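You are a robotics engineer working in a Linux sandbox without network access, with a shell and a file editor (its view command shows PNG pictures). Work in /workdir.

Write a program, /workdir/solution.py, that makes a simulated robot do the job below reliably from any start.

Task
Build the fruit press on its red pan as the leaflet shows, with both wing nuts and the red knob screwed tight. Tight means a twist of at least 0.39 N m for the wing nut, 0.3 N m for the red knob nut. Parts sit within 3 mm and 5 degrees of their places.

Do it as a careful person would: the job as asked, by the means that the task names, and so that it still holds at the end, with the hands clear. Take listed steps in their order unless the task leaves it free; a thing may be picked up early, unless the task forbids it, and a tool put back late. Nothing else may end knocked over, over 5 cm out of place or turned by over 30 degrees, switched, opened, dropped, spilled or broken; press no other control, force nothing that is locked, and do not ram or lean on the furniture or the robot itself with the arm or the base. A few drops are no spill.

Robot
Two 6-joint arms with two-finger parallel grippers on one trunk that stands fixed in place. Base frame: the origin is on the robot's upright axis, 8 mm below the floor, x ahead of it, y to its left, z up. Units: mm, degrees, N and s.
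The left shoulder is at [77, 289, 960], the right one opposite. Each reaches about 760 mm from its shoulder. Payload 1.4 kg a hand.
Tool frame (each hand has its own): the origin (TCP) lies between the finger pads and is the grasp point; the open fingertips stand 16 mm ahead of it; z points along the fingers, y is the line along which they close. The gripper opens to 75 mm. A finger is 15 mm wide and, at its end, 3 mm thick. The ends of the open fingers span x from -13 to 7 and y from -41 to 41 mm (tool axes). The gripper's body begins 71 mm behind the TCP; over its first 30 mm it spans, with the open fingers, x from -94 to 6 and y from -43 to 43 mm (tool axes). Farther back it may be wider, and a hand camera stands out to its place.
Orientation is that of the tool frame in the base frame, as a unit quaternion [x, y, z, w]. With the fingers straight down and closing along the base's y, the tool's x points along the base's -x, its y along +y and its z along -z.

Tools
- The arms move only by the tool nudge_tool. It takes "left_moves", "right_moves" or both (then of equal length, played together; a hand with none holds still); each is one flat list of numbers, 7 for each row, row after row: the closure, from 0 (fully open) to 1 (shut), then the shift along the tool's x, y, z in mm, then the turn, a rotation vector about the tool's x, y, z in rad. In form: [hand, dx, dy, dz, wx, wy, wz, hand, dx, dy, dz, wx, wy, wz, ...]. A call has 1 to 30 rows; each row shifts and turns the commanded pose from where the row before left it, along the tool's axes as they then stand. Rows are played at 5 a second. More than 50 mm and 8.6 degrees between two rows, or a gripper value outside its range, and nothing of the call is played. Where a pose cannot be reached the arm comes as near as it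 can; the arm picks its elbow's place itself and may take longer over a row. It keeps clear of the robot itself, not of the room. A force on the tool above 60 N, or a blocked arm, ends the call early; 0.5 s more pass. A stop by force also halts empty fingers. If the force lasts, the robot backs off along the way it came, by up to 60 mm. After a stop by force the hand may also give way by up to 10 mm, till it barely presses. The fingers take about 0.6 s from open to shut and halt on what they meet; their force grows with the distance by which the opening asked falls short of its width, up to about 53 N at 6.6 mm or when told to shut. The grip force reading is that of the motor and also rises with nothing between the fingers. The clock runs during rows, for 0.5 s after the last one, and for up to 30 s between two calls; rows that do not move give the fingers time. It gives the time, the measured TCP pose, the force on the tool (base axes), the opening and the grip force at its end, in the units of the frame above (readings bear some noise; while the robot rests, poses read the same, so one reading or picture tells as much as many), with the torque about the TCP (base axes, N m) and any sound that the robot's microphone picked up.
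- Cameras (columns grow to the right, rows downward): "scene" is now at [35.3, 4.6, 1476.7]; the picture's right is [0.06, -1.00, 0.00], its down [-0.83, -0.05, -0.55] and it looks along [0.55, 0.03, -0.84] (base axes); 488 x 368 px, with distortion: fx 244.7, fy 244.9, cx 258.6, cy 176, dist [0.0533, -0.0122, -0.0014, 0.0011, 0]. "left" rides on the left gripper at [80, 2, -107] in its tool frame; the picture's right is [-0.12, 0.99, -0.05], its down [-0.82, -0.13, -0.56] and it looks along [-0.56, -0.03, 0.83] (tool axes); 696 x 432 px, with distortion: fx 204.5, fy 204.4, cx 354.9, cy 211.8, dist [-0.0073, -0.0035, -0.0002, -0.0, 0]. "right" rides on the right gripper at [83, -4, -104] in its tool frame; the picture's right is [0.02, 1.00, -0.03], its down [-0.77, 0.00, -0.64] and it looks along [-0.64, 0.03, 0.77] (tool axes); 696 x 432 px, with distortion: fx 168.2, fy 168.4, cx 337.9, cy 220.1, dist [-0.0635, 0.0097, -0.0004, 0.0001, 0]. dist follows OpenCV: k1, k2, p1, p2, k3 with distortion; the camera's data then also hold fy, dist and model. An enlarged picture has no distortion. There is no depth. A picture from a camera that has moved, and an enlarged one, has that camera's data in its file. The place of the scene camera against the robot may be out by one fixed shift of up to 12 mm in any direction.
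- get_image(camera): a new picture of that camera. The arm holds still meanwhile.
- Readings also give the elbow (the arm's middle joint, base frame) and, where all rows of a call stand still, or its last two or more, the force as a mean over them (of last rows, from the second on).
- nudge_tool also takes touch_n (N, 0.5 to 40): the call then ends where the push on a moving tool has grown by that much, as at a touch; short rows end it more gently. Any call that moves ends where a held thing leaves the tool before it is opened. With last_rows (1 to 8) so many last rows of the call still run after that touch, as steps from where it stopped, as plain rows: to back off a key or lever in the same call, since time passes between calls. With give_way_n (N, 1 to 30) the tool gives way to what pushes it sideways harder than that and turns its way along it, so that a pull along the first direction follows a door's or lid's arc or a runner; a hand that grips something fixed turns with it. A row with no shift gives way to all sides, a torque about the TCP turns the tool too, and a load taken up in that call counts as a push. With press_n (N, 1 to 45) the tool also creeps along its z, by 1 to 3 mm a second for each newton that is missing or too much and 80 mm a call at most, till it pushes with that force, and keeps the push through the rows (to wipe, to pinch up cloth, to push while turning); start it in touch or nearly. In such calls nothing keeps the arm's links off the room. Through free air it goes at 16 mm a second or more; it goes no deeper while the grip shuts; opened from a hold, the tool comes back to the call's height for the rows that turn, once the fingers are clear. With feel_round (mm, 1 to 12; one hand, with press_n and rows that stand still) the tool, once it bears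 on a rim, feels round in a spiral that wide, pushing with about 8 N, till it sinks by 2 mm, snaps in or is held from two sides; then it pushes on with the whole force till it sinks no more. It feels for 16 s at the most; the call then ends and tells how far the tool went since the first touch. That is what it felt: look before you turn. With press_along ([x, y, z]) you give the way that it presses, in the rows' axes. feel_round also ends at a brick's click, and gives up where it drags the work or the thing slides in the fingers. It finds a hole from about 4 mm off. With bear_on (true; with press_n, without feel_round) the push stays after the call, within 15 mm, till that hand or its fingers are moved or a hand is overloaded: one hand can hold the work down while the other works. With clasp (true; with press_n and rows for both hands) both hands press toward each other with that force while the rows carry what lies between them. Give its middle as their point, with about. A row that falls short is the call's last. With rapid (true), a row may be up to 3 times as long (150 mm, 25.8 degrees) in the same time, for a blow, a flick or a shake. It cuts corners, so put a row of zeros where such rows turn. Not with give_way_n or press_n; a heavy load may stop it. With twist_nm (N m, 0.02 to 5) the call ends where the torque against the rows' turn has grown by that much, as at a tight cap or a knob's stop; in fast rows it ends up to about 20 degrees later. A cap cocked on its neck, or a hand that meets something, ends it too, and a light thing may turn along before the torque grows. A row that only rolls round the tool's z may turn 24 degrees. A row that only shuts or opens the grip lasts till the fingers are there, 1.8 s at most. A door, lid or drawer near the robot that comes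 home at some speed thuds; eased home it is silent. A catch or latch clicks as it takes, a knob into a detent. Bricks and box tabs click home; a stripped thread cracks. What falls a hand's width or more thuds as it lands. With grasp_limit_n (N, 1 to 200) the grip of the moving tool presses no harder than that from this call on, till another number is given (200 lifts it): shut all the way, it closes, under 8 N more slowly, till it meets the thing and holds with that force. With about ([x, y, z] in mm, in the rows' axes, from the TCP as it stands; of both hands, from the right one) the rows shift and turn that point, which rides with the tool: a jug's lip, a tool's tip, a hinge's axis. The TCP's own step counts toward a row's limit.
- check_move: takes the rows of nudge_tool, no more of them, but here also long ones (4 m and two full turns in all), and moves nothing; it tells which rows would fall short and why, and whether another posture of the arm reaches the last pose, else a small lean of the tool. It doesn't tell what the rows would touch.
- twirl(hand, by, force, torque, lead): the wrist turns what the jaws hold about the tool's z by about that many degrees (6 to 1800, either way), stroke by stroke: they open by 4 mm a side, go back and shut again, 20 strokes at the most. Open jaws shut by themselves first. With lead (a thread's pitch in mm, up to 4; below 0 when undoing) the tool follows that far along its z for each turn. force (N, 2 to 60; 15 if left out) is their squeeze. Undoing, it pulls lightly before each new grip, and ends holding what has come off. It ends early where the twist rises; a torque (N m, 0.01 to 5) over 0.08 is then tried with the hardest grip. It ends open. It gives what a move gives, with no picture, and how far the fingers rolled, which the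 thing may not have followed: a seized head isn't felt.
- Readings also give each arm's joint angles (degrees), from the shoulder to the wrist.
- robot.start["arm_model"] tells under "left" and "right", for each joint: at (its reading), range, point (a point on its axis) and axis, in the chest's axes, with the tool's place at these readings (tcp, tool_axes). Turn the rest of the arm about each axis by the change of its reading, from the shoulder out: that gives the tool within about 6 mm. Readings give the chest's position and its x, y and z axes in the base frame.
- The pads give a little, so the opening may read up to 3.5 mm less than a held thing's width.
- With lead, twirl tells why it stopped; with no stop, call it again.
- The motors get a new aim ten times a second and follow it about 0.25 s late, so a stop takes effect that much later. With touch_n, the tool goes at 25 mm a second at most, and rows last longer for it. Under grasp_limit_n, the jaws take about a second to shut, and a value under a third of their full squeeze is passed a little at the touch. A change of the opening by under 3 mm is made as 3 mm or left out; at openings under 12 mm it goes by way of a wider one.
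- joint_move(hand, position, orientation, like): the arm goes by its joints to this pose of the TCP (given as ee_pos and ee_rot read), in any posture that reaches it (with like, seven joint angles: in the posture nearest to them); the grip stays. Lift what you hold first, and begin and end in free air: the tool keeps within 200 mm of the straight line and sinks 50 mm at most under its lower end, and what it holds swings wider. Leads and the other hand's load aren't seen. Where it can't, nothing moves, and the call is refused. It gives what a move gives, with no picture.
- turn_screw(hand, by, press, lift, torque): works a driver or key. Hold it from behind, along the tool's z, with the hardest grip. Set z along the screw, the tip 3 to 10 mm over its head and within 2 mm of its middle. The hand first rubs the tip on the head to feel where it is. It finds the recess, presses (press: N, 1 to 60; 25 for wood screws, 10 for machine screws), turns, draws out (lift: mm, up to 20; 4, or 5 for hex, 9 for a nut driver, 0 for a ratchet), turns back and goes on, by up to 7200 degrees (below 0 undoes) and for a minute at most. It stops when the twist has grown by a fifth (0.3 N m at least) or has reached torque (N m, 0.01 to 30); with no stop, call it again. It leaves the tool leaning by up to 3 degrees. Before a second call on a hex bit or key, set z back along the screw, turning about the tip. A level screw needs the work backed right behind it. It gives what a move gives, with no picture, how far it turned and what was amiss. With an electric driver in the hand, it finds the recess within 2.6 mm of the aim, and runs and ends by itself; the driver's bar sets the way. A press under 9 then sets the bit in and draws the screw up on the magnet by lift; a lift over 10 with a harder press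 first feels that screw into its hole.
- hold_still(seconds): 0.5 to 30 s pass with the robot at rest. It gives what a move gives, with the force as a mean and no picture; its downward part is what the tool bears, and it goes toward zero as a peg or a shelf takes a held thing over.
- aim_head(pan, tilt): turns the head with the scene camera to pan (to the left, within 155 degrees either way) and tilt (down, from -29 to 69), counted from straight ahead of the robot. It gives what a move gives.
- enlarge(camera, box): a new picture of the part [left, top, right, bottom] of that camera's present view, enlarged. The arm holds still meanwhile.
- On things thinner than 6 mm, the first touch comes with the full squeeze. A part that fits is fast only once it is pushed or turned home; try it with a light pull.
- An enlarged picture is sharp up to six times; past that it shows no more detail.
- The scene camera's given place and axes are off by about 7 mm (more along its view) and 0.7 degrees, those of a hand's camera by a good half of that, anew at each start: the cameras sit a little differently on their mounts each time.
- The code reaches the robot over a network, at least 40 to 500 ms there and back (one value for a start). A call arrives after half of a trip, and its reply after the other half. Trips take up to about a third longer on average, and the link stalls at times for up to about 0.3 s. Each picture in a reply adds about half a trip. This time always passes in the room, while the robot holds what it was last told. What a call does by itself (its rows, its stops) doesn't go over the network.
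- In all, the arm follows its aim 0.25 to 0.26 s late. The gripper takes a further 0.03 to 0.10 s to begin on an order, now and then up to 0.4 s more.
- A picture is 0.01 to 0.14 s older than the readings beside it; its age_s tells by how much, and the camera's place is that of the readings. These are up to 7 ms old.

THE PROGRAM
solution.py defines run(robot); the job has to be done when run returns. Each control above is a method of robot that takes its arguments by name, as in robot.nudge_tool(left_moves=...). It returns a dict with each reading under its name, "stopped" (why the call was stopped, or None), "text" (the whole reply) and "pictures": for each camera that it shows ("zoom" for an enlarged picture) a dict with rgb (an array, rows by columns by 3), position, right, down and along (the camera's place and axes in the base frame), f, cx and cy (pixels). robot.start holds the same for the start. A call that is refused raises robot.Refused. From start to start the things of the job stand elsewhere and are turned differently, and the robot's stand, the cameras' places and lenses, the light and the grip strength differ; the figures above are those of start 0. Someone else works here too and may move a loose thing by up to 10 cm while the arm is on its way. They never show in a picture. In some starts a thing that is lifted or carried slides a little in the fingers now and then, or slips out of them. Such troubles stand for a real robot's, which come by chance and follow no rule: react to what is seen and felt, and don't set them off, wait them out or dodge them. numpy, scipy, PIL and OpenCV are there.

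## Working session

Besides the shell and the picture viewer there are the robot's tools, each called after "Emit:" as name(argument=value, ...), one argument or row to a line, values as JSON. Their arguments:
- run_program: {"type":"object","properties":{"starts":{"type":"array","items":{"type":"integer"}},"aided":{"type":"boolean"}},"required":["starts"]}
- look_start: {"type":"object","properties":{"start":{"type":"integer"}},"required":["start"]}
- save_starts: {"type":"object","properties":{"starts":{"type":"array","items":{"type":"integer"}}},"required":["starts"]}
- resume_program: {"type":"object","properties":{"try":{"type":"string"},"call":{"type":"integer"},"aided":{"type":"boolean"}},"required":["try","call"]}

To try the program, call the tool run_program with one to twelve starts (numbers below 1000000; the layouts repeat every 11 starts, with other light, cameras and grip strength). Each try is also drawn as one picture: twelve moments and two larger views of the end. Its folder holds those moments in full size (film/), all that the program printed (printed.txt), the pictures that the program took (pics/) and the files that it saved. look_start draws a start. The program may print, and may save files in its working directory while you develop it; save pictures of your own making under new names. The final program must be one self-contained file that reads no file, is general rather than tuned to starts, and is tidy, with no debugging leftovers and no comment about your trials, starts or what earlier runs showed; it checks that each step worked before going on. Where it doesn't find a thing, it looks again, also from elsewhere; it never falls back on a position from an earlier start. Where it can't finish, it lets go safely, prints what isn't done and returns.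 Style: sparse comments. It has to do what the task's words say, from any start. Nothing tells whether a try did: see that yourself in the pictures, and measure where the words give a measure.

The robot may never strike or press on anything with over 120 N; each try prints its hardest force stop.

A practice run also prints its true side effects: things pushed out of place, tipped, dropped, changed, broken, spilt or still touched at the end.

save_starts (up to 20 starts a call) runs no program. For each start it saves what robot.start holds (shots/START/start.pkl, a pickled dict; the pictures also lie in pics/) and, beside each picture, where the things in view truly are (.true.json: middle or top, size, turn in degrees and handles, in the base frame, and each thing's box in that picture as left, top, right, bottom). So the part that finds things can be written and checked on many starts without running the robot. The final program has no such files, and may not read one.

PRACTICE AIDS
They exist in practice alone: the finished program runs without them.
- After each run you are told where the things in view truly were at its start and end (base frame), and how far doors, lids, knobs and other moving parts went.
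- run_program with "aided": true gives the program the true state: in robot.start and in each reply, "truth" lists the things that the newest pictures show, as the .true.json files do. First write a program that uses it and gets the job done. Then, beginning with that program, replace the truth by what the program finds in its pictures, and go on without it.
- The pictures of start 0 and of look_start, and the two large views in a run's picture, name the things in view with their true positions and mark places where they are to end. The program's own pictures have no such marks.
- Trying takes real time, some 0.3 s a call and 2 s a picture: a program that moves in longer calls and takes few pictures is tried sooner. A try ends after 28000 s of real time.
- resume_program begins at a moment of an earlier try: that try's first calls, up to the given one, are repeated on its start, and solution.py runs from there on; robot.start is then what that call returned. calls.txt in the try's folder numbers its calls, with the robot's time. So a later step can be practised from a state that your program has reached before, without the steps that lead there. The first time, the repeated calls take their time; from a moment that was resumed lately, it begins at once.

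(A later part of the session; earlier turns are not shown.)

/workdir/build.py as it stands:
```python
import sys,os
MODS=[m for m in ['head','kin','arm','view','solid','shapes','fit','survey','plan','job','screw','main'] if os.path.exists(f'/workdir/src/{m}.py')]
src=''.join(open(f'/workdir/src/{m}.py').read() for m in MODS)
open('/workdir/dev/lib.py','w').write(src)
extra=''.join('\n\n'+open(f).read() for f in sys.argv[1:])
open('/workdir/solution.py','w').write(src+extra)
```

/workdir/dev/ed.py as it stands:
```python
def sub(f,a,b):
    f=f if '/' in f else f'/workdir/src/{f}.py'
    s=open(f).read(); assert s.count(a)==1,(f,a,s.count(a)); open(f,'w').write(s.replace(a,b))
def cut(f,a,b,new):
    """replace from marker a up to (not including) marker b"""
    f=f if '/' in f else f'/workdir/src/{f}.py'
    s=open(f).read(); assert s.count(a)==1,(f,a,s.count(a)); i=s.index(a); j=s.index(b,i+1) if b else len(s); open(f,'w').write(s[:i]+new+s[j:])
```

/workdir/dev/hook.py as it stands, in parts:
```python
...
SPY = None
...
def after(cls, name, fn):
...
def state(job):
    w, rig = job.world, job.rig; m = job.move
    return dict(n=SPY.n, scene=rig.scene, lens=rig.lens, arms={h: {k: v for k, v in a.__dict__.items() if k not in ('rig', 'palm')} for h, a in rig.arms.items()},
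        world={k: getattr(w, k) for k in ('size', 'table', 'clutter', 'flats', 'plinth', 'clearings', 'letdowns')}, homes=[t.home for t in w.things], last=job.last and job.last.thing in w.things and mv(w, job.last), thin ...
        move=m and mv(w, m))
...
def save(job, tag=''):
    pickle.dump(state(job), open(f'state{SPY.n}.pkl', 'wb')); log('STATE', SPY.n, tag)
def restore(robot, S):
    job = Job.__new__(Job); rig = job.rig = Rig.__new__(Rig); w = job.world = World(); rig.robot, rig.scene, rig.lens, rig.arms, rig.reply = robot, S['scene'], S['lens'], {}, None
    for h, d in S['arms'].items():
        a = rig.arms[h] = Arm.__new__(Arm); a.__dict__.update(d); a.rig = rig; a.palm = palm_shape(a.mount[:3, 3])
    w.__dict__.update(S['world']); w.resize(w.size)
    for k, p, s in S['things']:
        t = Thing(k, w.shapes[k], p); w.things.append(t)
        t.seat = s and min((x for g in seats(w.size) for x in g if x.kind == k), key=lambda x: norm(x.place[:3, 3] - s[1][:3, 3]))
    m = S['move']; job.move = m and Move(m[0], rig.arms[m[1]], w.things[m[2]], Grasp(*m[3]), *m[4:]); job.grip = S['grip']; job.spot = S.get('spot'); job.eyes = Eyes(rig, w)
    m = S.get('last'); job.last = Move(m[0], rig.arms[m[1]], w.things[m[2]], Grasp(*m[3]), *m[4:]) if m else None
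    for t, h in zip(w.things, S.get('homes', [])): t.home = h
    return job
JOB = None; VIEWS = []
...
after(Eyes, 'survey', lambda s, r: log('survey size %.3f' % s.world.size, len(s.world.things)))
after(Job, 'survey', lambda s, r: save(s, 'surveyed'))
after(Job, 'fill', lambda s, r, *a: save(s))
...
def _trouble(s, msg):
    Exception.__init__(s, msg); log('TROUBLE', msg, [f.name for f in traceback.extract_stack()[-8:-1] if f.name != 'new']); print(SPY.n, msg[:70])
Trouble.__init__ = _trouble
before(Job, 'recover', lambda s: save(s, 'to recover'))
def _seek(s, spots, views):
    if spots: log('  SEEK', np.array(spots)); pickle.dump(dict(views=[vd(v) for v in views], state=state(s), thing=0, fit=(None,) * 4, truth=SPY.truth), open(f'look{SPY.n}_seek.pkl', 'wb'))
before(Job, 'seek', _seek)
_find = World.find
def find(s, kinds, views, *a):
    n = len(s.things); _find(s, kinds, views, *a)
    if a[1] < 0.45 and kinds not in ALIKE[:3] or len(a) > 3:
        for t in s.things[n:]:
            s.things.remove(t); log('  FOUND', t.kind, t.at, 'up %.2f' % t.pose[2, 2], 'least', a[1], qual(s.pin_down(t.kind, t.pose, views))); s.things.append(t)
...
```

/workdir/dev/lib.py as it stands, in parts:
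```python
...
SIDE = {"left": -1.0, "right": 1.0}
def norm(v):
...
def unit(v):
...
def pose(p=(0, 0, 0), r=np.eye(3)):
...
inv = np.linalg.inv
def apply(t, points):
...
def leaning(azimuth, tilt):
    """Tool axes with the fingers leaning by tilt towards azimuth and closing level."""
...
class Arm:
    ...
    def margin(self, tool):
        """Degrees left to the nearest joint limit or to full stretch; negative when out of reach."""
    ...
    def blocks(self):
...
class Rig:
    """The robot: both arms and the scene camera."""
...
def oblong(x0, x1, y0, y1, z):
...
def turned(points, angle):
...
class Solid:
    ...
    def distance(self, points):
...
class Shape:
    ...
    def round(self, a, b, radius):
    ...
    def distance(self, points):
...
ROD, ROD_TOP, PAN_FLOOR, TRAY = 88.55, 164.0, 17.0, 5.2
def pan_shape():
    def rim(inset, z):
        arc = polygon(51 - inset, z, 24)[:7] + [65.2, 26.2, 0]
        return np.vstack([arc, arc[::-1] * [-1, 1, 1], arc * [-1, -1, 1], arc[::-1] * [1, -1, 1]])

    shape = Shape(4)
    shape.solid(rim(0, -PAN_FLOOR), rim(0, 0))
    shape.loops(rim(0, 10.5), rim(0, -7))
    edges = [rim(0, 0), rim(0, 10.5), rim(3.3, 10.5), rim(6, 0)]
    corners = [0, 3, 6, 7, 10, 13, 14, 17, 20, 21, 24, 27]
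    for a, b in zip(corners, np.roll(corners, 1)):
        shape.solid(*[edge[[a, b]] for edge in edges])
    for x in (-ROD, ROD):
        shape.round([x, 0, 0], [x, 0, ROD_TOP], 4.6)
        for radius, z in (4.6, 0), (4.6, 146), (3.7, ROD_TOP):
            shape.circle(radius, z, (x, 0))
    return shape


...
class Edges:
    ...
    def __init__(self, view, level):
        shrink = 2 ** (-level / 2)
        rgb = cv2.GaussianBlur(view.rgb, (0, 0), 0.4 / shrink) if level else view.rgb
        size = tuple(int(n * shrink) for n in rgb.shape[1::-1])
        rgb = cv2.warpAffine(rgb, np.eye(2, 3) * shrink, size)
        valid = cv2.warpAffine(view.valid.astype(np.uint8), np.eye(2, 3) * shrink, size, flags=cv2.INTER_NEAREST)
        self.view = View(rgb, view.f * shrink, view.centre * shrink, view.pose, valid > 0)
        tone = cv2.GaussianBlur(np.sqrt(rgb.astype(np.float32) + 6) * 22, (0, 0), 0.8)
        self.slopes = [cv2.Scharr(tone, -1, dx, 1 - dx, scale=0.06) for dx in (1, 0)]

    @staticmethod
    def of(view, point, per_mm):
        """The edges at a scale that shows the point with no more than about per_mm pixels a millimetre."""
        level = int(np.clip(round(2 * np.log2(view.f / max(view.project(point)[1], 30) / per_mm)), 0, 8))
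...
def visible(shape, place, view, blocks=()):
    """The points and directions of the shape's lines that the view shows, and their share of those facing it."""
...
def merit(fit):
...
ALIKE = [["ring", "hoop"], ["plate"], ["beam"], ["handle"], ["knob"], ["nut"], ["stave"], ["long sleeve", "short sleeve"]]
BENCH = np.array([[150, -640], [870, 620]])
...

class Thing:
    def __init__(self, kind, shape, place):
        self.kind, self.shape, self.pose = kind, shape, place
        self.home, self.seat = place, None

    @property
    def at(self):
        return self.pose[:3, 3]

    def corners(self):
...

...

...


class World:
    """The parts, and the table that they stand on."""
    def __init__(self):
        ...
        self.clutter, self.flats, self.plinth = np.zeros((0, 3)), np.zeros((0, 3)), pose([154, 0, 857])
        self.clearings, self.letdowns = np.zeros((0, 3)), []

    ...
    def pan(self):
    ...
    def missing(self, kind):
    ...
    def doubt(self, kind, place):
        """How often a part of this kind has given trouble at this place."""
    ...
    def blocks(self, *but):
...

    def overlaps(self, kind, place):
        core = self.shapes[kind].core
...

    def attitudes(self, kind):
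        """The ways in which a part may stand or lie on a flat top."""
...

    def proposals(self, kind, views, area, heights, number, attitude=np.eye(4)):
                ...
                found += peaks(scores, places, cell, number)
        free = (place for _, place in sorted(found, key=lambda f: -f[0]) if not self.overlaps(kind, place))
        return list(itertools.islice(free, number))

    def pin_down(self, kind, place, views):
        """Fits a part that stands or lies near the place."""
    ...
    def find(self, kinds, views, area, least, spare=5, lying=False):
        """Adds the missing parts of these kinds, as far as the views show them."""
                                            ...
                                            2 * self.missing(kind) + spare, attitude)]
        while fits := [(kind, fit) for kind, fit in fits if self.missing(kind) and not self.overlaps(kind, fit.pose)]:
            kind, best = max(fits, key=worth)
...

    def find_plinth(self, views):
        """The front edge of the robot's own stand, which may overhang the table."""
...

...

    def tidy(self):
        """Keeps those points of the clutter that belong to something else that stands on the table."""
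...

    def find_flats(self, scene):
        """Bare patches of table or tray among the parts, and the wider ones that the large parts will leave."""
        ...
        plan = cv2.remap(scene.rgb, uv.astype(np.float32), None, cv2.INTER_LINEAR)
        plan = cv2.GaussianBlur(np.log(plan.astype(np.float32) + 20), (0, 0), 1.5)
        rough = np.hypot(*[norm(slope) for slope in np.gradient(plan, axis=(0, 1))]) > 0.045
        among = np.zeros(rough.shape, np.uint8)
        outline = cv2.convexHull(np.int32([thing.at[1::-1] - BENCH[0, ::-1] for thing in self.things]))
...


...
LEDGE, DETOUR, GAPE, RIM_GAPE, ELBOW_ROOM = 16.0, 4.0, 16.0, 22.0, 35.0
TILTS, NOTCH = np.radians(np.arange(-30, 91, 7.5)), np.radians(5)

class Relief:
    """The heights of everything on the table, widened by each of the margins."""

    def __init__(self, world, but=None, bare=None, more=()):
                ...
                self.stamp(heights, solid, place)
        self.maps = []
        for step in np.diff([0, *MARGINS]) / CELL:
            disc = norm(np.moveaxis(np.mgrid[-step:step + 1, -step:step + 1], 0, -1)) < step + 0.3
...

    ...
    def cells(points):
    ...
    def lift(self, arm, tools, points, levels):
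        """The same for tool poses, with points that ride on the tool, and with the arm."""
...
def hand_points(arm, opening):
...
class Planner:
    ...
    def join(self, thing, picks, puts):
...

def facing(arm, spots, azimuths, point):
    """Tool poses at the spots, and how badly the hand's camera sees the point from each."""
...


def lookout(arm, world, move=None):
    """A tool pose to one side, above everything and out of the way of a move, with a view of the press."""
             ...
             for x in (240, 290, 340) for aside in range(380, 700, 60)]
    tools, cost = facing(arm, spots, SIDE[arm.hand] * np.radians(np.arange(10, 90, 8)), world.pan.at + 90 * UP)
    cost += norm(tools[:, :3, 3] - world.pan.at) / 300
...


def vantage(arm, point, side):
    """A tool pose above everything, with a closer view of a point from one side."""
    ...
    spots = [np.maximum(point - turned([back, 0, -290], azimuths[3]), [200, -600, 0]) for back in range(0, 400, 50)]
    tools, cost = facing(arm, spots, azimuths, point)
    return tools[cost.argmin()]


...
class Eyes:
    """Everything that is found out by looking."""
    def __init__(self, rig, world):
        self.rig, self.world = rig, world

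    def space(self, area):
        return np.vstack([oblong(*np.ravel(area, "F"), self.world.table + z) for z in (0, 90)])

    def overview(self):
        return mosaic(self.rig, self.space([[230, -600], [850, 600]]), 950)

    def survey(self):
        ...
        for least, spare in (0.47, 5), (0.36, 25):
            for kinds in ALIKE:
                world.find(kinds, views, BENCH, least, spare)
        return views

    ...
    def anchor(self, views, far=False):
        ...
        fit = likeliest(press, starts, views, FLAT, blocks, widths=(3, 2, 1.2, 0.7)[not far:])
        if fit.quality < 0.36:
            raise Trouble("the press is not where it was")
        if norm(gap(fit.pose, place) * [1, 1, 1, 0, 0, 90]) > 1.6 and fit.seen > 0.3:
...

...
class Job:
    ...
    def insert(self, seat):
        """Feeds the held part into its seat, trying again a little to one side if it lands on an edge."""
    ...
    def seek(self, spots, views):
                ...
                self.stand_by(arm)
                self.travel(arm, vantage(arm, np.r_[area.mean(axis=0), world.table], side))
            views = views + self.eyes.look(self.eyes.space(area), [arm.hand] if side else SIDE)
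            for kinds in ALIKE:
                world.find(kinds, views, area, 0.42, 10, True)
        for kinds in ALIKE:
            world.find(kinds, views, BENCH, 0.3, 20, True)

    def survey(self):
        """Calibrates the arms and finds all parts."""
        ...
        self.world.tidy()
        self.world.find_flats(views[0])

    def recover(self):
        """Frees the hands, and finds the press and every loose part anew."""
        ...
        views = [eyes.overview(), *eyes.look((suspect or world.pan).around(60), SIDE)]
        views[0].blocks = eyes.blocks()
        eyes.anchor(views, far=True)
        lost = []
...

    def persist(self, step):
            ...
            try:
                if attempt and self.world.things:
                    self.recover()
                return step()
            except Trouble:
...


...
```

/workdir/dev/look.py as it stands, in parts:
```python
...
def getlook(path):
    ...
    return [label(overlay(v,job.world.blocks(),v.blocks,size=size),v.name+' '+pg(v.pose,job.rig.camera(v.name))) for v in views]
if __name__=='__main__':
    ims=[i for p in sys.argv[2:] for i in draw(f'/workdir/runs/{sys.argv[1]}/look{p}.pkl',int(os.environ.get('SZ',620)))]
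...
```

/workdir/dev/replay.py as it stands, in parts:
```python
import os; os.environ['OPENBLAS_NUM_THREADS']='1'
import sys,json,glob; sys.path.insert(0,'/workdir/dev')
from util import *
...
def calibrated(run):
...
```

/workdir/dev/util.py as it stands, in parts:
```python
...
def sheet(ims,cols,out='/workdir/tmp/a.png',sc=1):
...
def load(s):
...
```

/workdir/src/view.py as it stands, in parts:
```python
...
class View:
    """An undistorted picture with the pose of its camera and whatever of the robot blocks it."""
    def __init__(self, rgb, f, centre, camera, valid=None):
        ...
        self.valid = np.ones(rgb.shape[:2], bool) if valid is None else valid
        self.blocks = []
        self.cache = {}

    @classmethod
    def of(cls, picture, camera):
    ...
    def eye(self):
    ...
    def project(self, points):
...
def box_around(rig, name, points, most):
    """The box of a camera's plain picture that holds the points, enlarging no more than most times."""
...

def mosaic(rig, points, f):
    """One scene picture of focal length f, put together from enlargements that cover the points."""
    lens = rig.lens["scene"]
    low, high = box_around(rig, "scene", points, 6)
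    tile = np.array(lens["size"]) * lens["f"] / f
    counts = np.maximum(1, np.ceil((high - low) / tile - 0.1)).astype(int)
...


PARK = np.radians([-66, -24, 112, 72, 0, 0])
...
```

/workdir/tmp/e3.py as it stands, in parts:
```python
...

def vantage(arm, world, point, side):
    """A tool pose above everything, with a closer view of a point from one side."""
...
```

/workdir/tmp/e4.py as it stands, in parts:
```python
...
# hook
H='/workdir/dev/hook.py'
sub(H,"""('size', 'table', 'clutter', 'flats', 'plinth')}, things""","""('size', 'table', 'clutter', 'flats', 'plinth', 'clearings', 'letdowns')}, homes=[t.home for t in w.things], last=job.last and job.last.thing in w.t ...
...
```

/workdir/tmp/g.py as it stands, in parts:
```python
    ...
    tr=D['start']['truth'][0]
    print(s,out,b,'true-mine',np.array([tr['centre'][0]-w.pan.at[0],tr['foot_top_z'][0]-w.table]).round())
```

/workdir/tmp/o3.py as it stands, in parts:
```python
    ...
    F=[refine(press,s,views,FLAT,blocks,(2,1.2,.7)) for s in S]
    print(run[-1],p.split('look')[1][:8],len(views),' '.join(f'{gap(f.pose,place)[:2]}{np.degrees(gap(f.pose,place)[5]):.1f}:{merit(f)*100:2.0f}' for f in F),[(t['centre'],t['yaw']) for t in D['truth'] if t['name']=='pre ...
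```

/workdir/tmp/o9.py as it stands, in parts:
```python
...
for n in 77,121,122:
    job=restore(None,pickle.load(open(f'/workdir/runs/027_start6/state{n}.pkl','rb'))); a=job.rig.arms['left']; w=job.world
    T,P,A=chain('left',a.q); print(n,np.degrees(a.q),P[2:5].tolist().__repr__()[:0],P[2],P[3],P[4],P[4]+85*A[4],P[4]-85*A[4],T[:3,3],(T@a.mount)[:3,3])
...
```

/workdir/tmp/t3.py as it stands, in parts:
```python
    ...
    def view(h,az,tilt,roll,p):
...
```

```bash
cd /workdir && python3 - <<'E'
import sys; sys.path.insert(0,'dev')
from ed import *
# wall
sub('plan','''TILTS, NOTCH =''','''WALL = np.array([-110, 610, 0])
TILTS, NOTCH =''')
sub('plan','''    """The heights of everything on the table, widened by each of the margins."""''','''    """The heights of everything on the table and of the wall beyond its left end, widened by each of the margins."""''')
sub('plan','''        self.maps = []
''','''        x, y = self.cells(world.pan.home[:3, 3] + WALL)
        heights[x:, y:], self.maps = 2000, []
''')
cut('plan','def facing(','def lookout','''def facing(arm, world, spots, azimuths, point):
    """Tool poses at the spots, and how badly the hand's camera sees the point from each."""
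    tools = np.vstack([pose(spot, leaning(azimuths, tilt)) for spot in spots for tilt in np.radians([35, 43, 51, 59])])
    seen = unit((inv(tools) @ np.r_[point, 1])[:, :3] - arm.mount[:3, 3])
    cramped = Relief(world).lift(arm, tools, hand_points(arm, 75)[::9], [6])[0] > -10
    return tools, norm(seen - unit([-0.35, 0, 1])) + (10 - arm.margin(tools)).clip(0) + 20 * cramped


''')
sub('plan','facing(arm, spots, SIDE','facing(arm, world, spots, SIDE')
sub('plan','tools, cost = facing(arm, spots, azimuths, point)','tools, cost = facing(arm, world, spots, azimuths, point)')
sub('plan','def vantage(arm, point, side)','def vantage(arm, world, point, side)')
sub('job','vantage(arm, np.r_','vantage(arm, world, np.r_')
# anchor doubt
sub('job','''        if fit.quality < 0.36:
''','''        if fit.quality < 0.35 - 0.03 * world.doubt("pan", place):
            world.letdowns.append(("pan", place))
''')
# change detection
sub('view','''        self.blocks = []
        self.cache = {}
''','''        self.blocks, self.cache, self.fresh = [], {}, None
''')
sub('fit','''for dx in (1, 0)]

''','''for dx in (1, 0)]
        if view.fresh is not None:
            self.slopes *= cv2.warpAffine(np.float32(view.fresh), np.eye(2, 3) * shrink, size)[..., None]

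''')
sub('survey','''        self.clearings, self.letdowns = np.zeros((0, 3)), []''','''        self.clearings, self.letdowns, self.backdrop = np.zeros((0, 3)), [], None''')
cut('survey','    def overlaps(','    def attitudes','''    def possible(self, kind, place, scene):
        """Whether a part can be at the place: not inside another, nor where the scene shows only the bare room."""
        shape = self.shapes[kind]
        if any(np.mean(thing.shape.distance(apply(inv(thing.pose) @ place, shape.core)) < 1) > 0.05
               for thing in self.things if norm(thing.at - place[:3, 3]) < 250):
            return False
        if scene.fresh is None:
            return True
        points, _, share = visible(shape, place, scene, self.blocks())
        u, v = scene.project(points)[0].astype(int).T
        return share < 0.25 or scene.fresh[v, u].mean() > 0.65

''')
sub('survey','if not self.overlaps(kind, place))','if self.possible(kind, place, views[0]))')
cut('survey','        while fits := ','    def find_plinth','''        still_open = lambda found: self.missing(found[0]) and self.possible(found[0], found[1].pose, views[0])
        while fits := list(filter(still_open, fits)):
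            kind, best = max(fits, key=worth)
            if worth((kind, best)) < least:
                return
            thing = Thing(kind, self.shapes[kind], best.pose)
            self.things.append(thing)
            fits = [(kind, self.pin_down(kind, fit.pose, views) if norm(fit.pose[:3, 3] - thing.at) < 70 else fit)
                    for kind, fit in filter(still_open, fits)]

''')
sub('survey','''        plan = cv2.GaussianBlur(np.log(plan.astype(np.float32) + 20), (0, 0), 1.5)
        rough = np.hypot(*[norm(slope) for slope in np.gradient(plan, axis=(0, 1))]) > 0.045
''','''        rough = roughness(plan := tones(plan)) > 0.045
''')
sub('survey','''class Thing:''','''def tones(rgb):
    return cv2.GaussianBlur(np.log(rgb.astype(np.float32) + 20), (0, 0), 1.5)


def roughness(picture):
    return np.hypot(*[norm(slope) for slope in np.gradient(picture, axis=(0, 1))])


class Thing:''')
sub('survey','''    def tidy(self):''','''    def remember(self, scene):
        """Keeps a picture of the room with the parts left out."""
        parts = np.zeros(scene.valid.shape, np.uint8)
        for thing in self.things:
            for solid in thing.shape.solids:
                cv2.fillConvexPoly(parts, cv2.convexHull(np.int32(scene.project(apply(thing.pose, solid.corners))[0])), 1)
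        self.backdrop = tones(scene.rgb), parts > 0

    def changes(self, scene):
        """Where the scene shows anything but the bare room."""
        room, unknown = self.backdrop
        change = roughness(tones(scene.rgb) - room)
        return ndimage.binary_dilation((change > max(0.012, 3.5 * np.median(change)) + 0.15 * roughness(room)) | unknown,
                                       iterations=4)

    def tidy(self):''')
sub('job','''        self.world.find_flats(views[0])
''','''        self.world.find_flats(views[0])
        self.world.remember(views[0])
''')
sub('job','''        views[0].blocks = eyes.blocks()
''','''        views[0].blocks, views[0].fresh = eyes.blocks(), world.changes(views[0])
''')
sub('job','''                if attempt and self.world.things:
                    self.recover()
''','''                if attempt and self.world.backdrop:
                    self.recover()
''')
sub('job','''                world.find(kinds, views, area, 0.42, 10, True)
''','''                world.find(kinds, views, area, 0.42, 10, bool(world.backdrop))
''')
E
python3 build.py; cat > tmp/p6.py <<'E'
import sys; sys.path.insert(0,'/workdir/dev')
from replay import *
rig,w,eyes,shots,scene=calibrated('027_start6'); w.remember(scene)
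Z=sorted(glob.glob('/workdir/runs/027_start6/pics/???_zoom.png')); J=[json.load(open(z[:-4]+'.json')) for z in Z]
k=[i for i,j in enumerate(J) if j['cx']==J[0]['cx']]; print(k)
type(rig.robot).Z=iter(Z[k[1]:]); s2=eyes.overview(); c=roughness(tones(s2.rgb)-w.backdrop[0]); print(np.percentile(c,[25,50,75,90])*1000)
F=w.changes(s2); im=s2.rgb.copy(); im[~F]//=3
sheet([scene.rgb,im],1,sc=.6)
E
python3 tmp/p6.py
```

```text
[0]Traceback (most recent call last):
  File "/workdir/tmp/p6.py", line 6, in <module>
    type(rig.robot).Z=iter(Z[k[1]:]); s2=eyes.overview(); c=roughness(tones(s2.rgb)-w.backdrop[0]); print(np.percentile(c,[25,50,75,90])*1000)
                             ~^^^
IndexError: list index out of range
```

View /workdir/tmp/a.png

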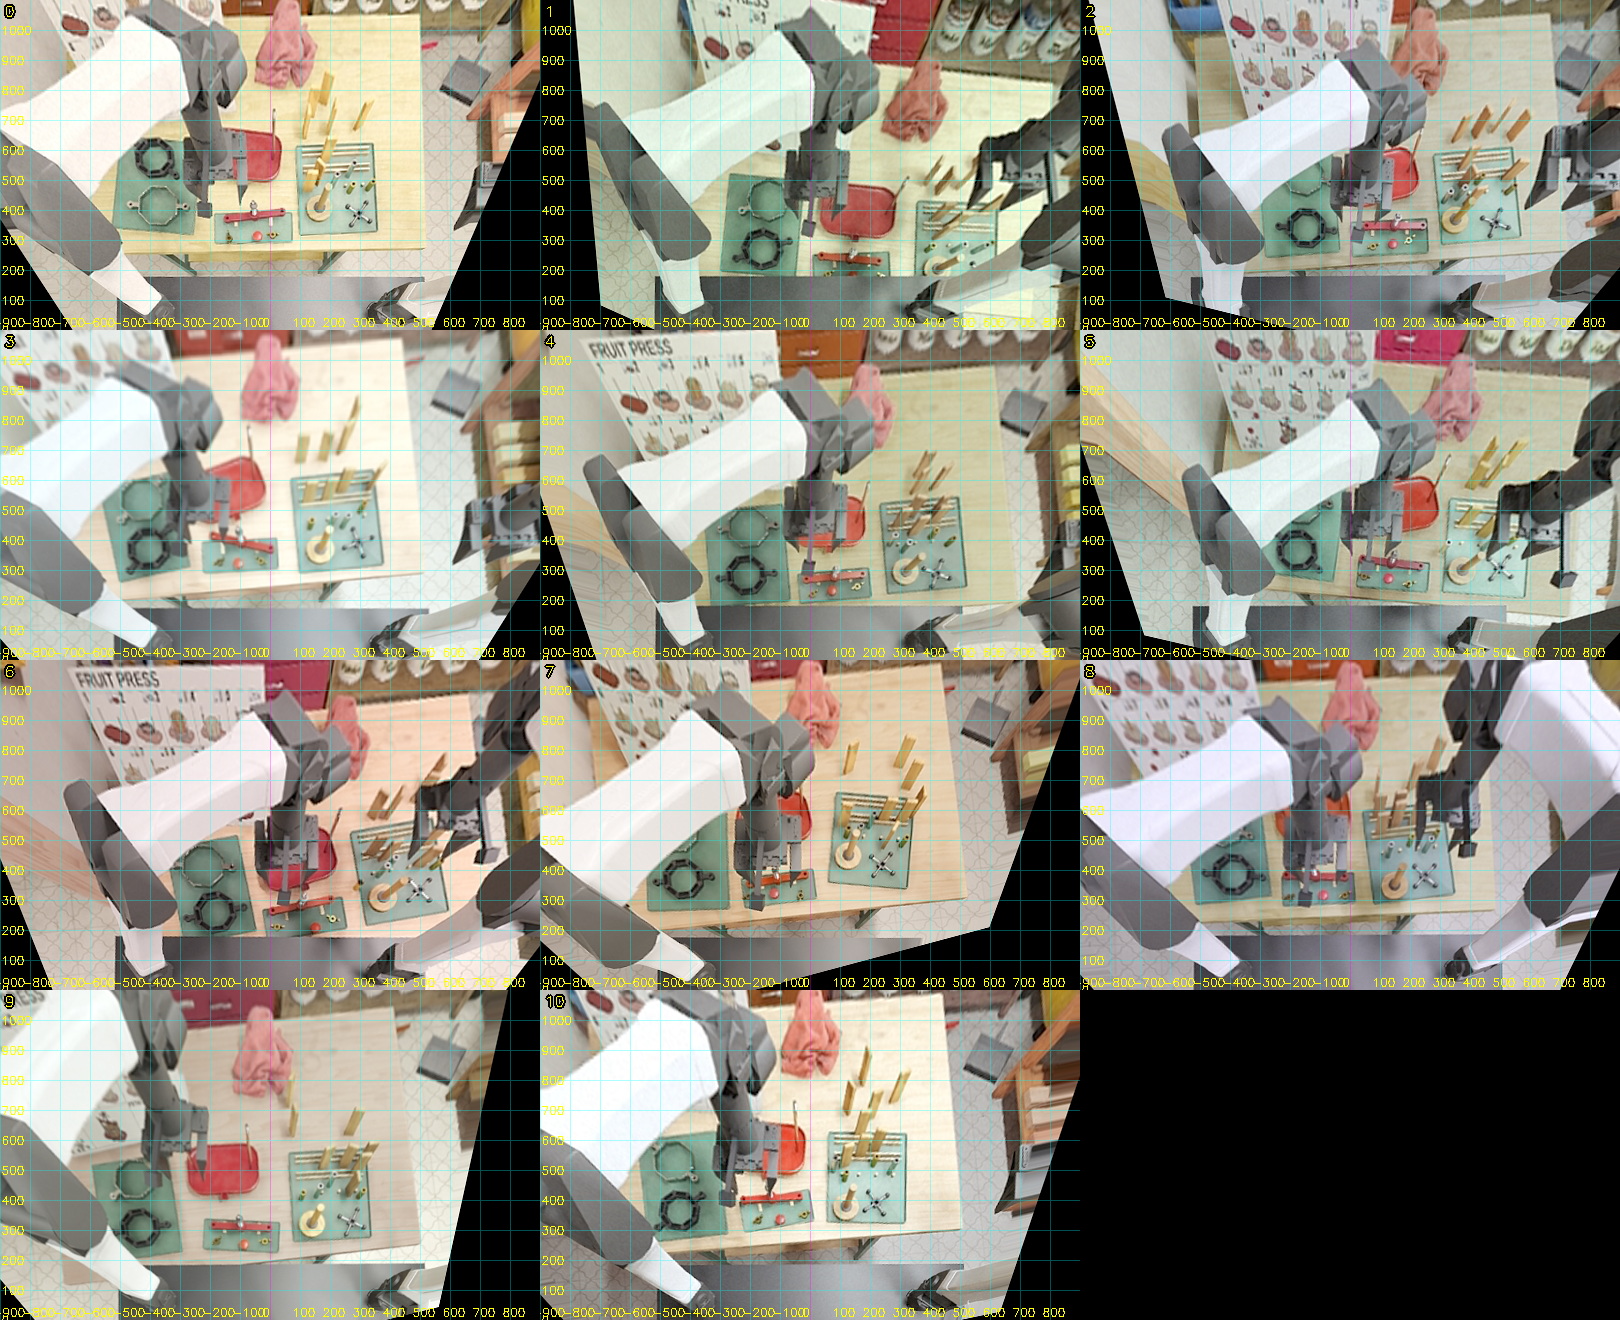

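```bash
cd /workdir && python3 - <<'E'
import sys; sys.path.insert(0,'dev')
from ed import *
sub('view','''def mosaic(rig, points, f):
    """One scene picture of focal length f, put together from enlargements that cover the points."""
    lens = rig.lens["scene"]
    low, high = box_around(rig, "scene", points, 6)
''','''def mosaic(rig, low, high, f):
    """One scene picture of focal length f, put together from enlargements that cover a box."""
    lens = rig.lens["scene"]
''')
sub('job','''        self.rig, self.world = rig, world

    def space''','''        self.rig, self.world = rig, world
        self.bench = box_around(rig, "scene", self.space([[230, -600], [850, 600]]), 6)

    def space''')
sub('job','mosaic(self.rig, self.space([[230, -600], [850, 600]]), 950)','mosaic(self.rig, *self.bench, 950)')
sub('job','''        for kinds in ALIKE:
            world.find(kinds, views, BENCH, 0.3, 20, True)
''','''        for lying, kinds in itertools.product((bool(world.backdrop), True), ALIKE):
            world.find(kinds, views, BENCH, 0.3, 20, lying)
''')
H='/workdir/dev/hook.py'
sub(H,"grip=job.grip, spot=job.spot,","grip=job.grip, spot=job.spot, bench=job.eyes.bench,")
sub(H,"    for t, h in zip(w.things, S.get('homes'","    job.eyes.bench = S.get('bench', job.eyes.bench)\n    if S.get('backdrop') is not None: w.backdrop = tones(cv2.imdecode(S['backdrop'][0], 1)), cv2.imdecode(S['backdrop'][1], 0) > 0\n    job.packed = S.get('backdrop')\n    for t, h in zip(w.things, S.get('homes'")
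sub(H,"pickle.dump(state(job), open(f'state","pickle.dump(state(job) | dict(backdrop=getattr(job, 'packed', None)), open(f'state")
sub(H,"after(Job, 'survey',","after(World, 'remember', lambda s, r, v: setattr(JOB, 'packed', (cv2.imencode('.jpg', v.rgb, [1, 97])[1], cv2.imencode('.png', np.uint8(s.backdrop[1]))[1])))\nafter(Job, 'survey',")
sub(H,"print(SPY.n, msg[:70])\n","print(SPY.n, msg[:70])\n    global WOES; WOES += 1\n    if WOES > MOST_WOES: raise RuntimeError('too many troubles')\nWOES, MOST_WOES, SEEKING = 0, 6, [0]\n")
sub(H,"    n = len(s.things); _find(s, kinds, views, *a)\n","    n = len(s.things); t0 = time.process_time(); _find(s, kinds, views, *a); SEEKING[0] += time.process_time() - t0\n    if SEEKING[0] > 420: raise RuntimeError('seeking too long')\n")
sub('/workdir/tmp/p6.py',"k=[i for i,j in enumerate(J) if j['cx']==J[0]['cx']]; print(k)\ntype(rig.robot).Z=iter(Z[k[1]:]); s2=eyes.overview();","from look import getlook\nscene=getlook('runs/027_start6/look93_seek.pkl')[2][0]; w.remember(scene); s2=getlook('runs/027_start6/look136_seek.pkl')[2][0];")
E
python3 build.py; python3 tmp/p6.py
```

```text
[ 2.3  3.6  6.1 11.1]
```

View /workdir/tmp/a.png

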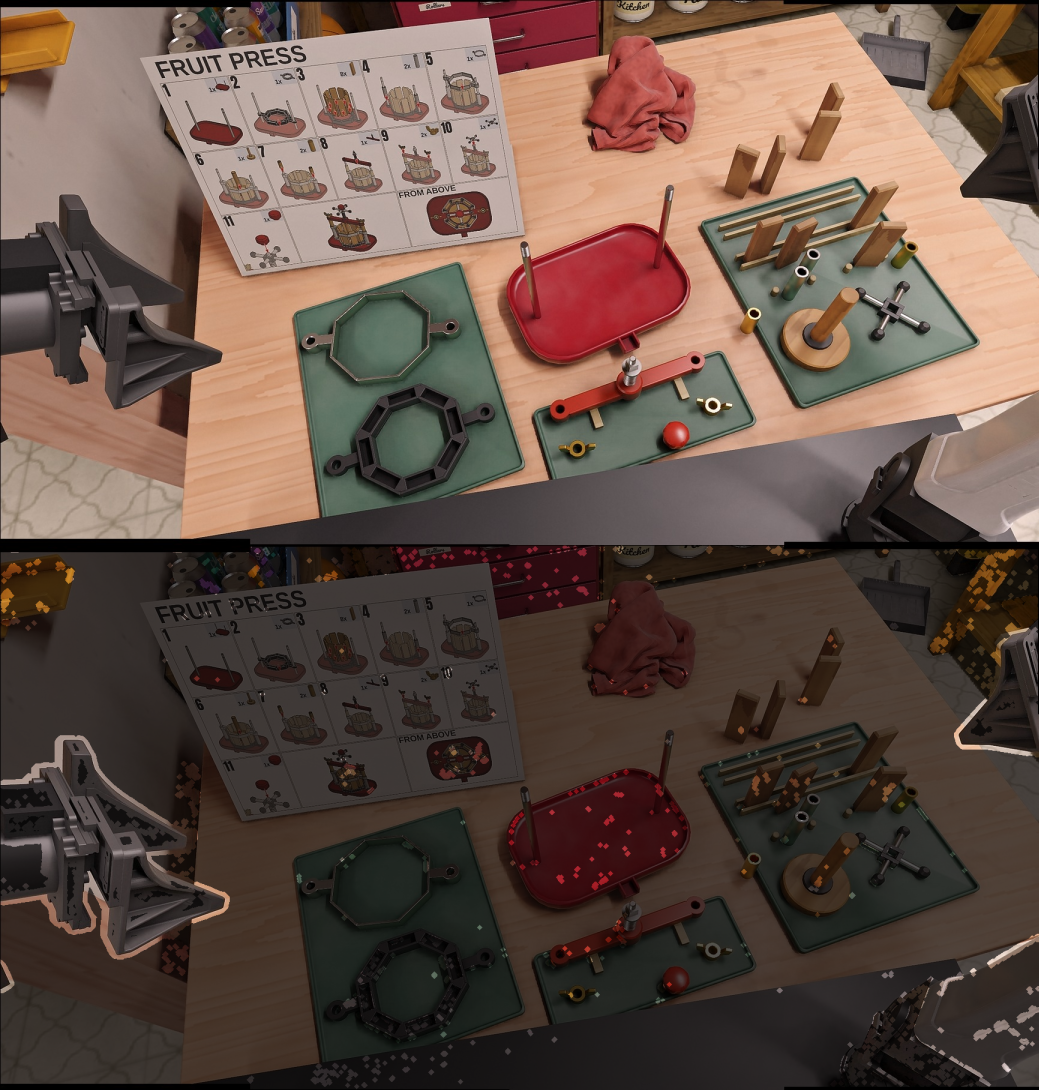

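```bash
cd /workdir && cat dev/tplan.py; cat > dev/tsurvey.py <<'E'
import sys,time; sys.path.insert(0,'/workdir/dev')
from replay import *
NAMES={'press pan':'pan','foot ring':'ring','oak stave':'stave','top hoop':'hoop','press plate':'plate'}
def truths(s):
    T=[t for p in glob.glob(f'/workdir/shots/{s}/pics/*scene.true.json') for t in (lambda j: j if isinstance(j,list) else j['things'])(json.load(open(p)))]
    return [(NAMES.get(t['name'],t['name']),t) for t in T]
def surveyed(run):
    if 'start' in run: rig,w,eyes,shots,scene=calibrated(run); s=int(run.split('start')[1]); cloud=w.clutter
    else:
        s=int(run); D,scene,V=load(s)
        class R: start=D['start']
        rig=Rig(R); w=World(); eyes=Eyes(rig,w); cloud=D['cloud']
        for h,a in rig.arms.items(): a.mount=D['state']['arms'][h]['mount']
        shots=[(rig.arms[d['h']],0,0,v) for d,v in zip(D['views'],V)]
    lib.tour=lambda rig:shots; lib.calibrate=lambda *a:cloud; eyes.overview=lambda:scene
    return s,rig,w,eyes.survey()
if __name__=='__main__':
  for run in sys.argv[1:]:
    t0=time.time(); s,rig,w,views=surveyed(run); T=truths(s); E=[]
    for k,t in T:
        E.append(min([norm(x.at[:2]-t['centre'][:2]) for x in w.of(k)],default=999))
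    M=[]
    for t in list(w.things):
        i=w.things.index(t); w.things.remove(t); M.append((round(merit(w.pin_down(t.kind,t.pose,views)),2),t.kind)); w.things.insert(i,t)
    print(run,len(w.things),'size %.3f table err %.1f'%(w.size,w.table-dict(T)['pan']['foot_top_z'][0]),'xy',np.sort(E)[-2:],'pan %.2f'%M[0][0],' '.join('%.2f %s'%m for m in sorted(M)[:3]),'%.0fs'%(time.time()-t0),flush=True)
E
(python3 dev/tsurvey.py 027_start6 027_start3 0 1 2 3 4 5 > tmp/s1.txt 2>&1 &) ; python3 dev/tsurvey.py 027_start5 027_start8 6 7 8 9 10 > tmp/s2.txt 2>&1; sleep 45; cat tmp/s1.txt tmp/s2.txt
```

```text
import os; os.environ['OPENBLAS_NUM_THREADS']='1'
import sys,time; sys.path.insert(0,'/workdir/dev')
from util import *
for s in map(int,sys.argv[1:]):
    rig,w=offline(s); out=[]; t0=time.time(); at={a:a.true_pose(mirrored(a,PARK)) for a in rig.arms.values()}; at={a:lookout(a,w) for a in at}; home=dict(at); B=lambda a:[o.balls(lookout(o,w,m)) for o in home if o is not a][0]; n=0
    for group in seats(w.size):
        kind=group[0].kind; P=Planner(rig,w,kind)
        for seat in P.order(group):
            for i in range(3):
                try: m,direct=P.next_move([t for t in w.of(kind) if not t.seat],seat)
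                except Trouble as e: out.append(f'{kind} FAIL'); break
                a=m.arm; out.append(f"{kind[:3] if direct else '>'} {a.hand[0]}{m.cost:.0f} t{np.degrees(np.arccos(-m.grasp.tool[2,2])):.0f}"+(f" d{m.short:.0f}" if m.short>1 else ''))
                try:
                    n+=len(route(a,Relief(w),B(a),at[a],raised(m.source@m.grasp.approach,35),hand_points(a,m.grasp.opening)))
                    at={o:lookout(o,w,m) for o in home}; at[a]=raised(m.target@m.grasp.tool,(seat.entry if direct else 20)+8)
                    n+=len(route(a,Relief(w,m.thing),B(a),m.source@m.grasp.approach,at[a],np.vstack([hand_points(a,m.grasp.width),apply(inv(m.grasp.tool),m.thing.shape.skin)])))
                except Trouble: out[-1]+=' NOROUTE'
                m.thing.pose=m.target
                if direct: m.thing.seat=seat; break
    print(s,f'{time.time()-t0:.0f}s',n,'|'.join(out),flush=True)
027_start6 21 size 1.060 table err 1.0 xy [12.2 13.1] pan 0.39 0.39 pan 0.48 handle 0.51 nut 66s
027_start3 21 size 1.069 table err -8.2 xy [15.8 16.1] pan 0.35 0.35 pan 0.51 nut 0.52 handle 78s
0 21 size 0.998 table err -1.4 xy [8.7 9.1] pan 0.40 0.40 pan 0.53 long sleeve 0.55 handle 65s
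1 21 size 1.034 table err -0.5 xy [8.9 9. ] pan 0.34 0.34 pan 0.38 handle 0.48 nut 71s
2 21 size 1.013 table err -1.6 xy [10.  10.6] pan 0.41 0.41 pan 0.52 handle 0.55 nut 61s
3 21 size 1.070 table err -8.3 xy [15.7 15.7] pan 0.32 0.32 pan 0.51 nut 0.52 nut 61s
4 21 size 1.014 table err -8.8 xy [4.9 5.3] pan 0.37 0.37 pan 0.48 long sleeve 0.49 nut 60s
027_start5 21 size 1.050 table err -4.8 xy [ 6.6 14.3] pan 0.42 0.42 pan 0.50 nut 0.53 handle 76s
027_start8 21 size 1.046 table err -2.0 xy [11.5 13.3] pan 0.35 0.35 pan 0.49 stave 0.52 stave 77s
6 21 size 1.061 table err 0.2 xy [11.6 12.1] pan 0.38 0.38 pan 0.49 handle 0.50 nut 65s
7 21 size 1.013 table err 2.5 xy [11.2 11.5] pan 0.37 0.37 pan 0.49 long sleeve 0.51 stave 59s
8 21 size 1.046 table err -1.5 xy [11.4 13.5] pan 0.36 0.36 pan 0.48 stave 0.51 stave 69s
9 21 size 0.994 table err 1.3 xy [4.1 9.2] pan 0.40 0.40 pan 0.55 handle 0.55 long sleeve 58s
10 21 size 1.004 table err 1.3 xy [5.8 8.1] pan 0.35 0.35 pan 0.52 handle 0.52 nut 58s
```

```bash
cd /workdir && python3 - <<'E'
import sys; sys.path.insert(0,'dev')
from ed import *
F='/workdir/dev/tsurvey.py'
cut(F,"    for k,t in T:\n","    M=[]","""    A=np.array([min([x.at[:2] for x in w.of(k)],key=lambda p:norm(p-t['centre'][:2]),default=[0,0]) for k,t in T])@[1,1j]; B=np.array([t['centre'][:2] for k,t in T])@[1,1j]; W=np.ones(len(A))
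    for _ in range(9): c=np.linalg.lstsq(np.c_[A*W,W],B*W,rcond=None)[0]; E=abs(A*c[0]+c[1]-B); W=1/np.hypot(1,E)
    print(T[E.argmax()][0],B[E.argmax()],end=' ')
""")
sub(F,"for t in list(w.things):","for t in list(w.things)[1:]:")
sub(F,"'pan %.2f'%M[0][0],","")
E
(python3 dev/tsurvey.py 027_start5 5 > tmp/s1.txt 2>&1 &) ; python3 dev/tplan.py 1 5 6 9; cat tmp/s1.txt
```

```text
1 28s 1016 rin r3 t30|sta r2 t52|sta r0 t0|sta r1 t30|sta r0 t0|sta r1 t15|sta r0 t7|sta r0 t15|sta r0 t30|lon r3 t30|lon r3 t30|hoo r2 t15 d20|pla r0 t15|sho r2 t15|sho r1 t23|bea r0 t23|nut l6 t45|> r17 t15|nut r2 t7|han r0 t30|kno r3 t15
5 20s 813 rin r6 t30|sta r1 t0|sta r1 t23|sta r3 t0|sta r1 t30|sta r1 t30|sta r1 t38|sta r4 t38|sta r7 t60 d1|lon l4 t52 d14|lon r3 t30|hoo l3 t45 d20|pla r0 t23|sho r2 t23|sho r2 t23|bea r0 t30|nut r5 t45|nut l2 t38|han r1 t30|kno r0 t30
6 22s 787 rin l5 t45|sta r1 t7|sta r0 t8|sta r1 t38|sta r0 t0|sta r1 t15|sta r0 t30|sta r3 t45|sta r7 t38 d3|lon r4 t45 d31|lon r2 t60|hoo l3 t30 d21|pla r0 t15|sho r1 t23|sho r1 t15|bea r0 t23|nut r3 t8|nut l4 t45|han r0 t23|kno r3 t22
9 42s 909 rin l2 t38|sta r2 t52|sta l1 t45|sta r2 t45 d1|sta r7 t75 d1|sta r2 t45|> r0 t7|sta l0 t23|> r0 t7|sta l1 t38|> r1 t30|sta l1 t15|lon l4 t60|lon l4 t60|hoo l2 t15 d20|pla l0 t23|sho l2 t23|sho l3 t52|bea l0 t30|nut l4 t22|nut l3 t38|han l2 t45|kno l0 t23
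pan (516-160j) 027_start5 21 size 1.050 table err -4.8 xy [0.7 8.6] 0.50 nut 0.53 handle 0.54 nut 74s
5 21 size 1.049 table err -4.7 xy [ 6.6 14.2] pan 0.41 0.41 pan 0.52 nut 0.53 long sleeve 68s
```

```bash
cd /workdir && python3 - <<'E'
import sys; sys.path.insert(0,'dev')
from ed import *
sub('shapes','''    for x in (-ROD, ROD):
        shape.round([x, 0, 0], [x, 0, ROD_TOP], 4.6)''','''    for spout in (0, np.pi):
        shape.solid(*[turned(oblong(-13, 13, 77, 99, z), spout) for z in (-7, 8)])
    for x in (-ROD, ROD):
        shape.round([x, 0, 0], [x, 0, ROD_TOP], 4.6)''')
E
python3 build.py dev/hook.py tmp/x1.py tmp/t13.py && python3 tmp/o4.py 1 6 2>&1 | tail -8
```

```text
1 pan [ 388.6 -153.8  765.7] 84.0
   nut [ 379.4 -245. ] hold left [317.6 -64.7] tilt 45 az -96 cost 5.0 lean 0.10 | sweep 3.2 [ 15. -70. 110.] room 50 1s 17 [23, 13, 18]
   nut [397.8 -62.7] hold right [ 458.1 -243.1] tilt 48 az 84 cost 5.0 lean 0.00 | sweep 4.3 [ 30. 265. 355.] room 103 2s 16 [13, 13, 17]
   knob [ 388.6 -153.8] hold left [317.6 -64.7] tilt 45 az -96 cost 5.0 lean 0.10 | sweep 5.0 [ 30. -35.  85.] room 50 3s 17 [19, 15, 15]
6 pan [425.4 -85.8 761.5] 106.0
   nut [ 451.7 -176. ] hold left [478.8  17.2] tilt 51 az -74 cost 5.0 lean 0.00 | sweep 4.0 [ 15. -40.  50.] room 118 1s 15 [19, 14, 13]
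   nut [399.1   4.4] hold right [ 368.4 -187.9] tilt 32 az 106 cost 5.0 lean -0.20 | sweep 4.1 [ 22.5 275.  365. ] room 107 2s 15 [13, 13, 17]
   knob [425.4 -85.8] hold left [478.8  17.2] tilt 51 az -74 cost 5.0 lean 0.00 | sweep 3.8 [ 45. -30.  90.] room 86 3s 15 [20, 15, 15]
```

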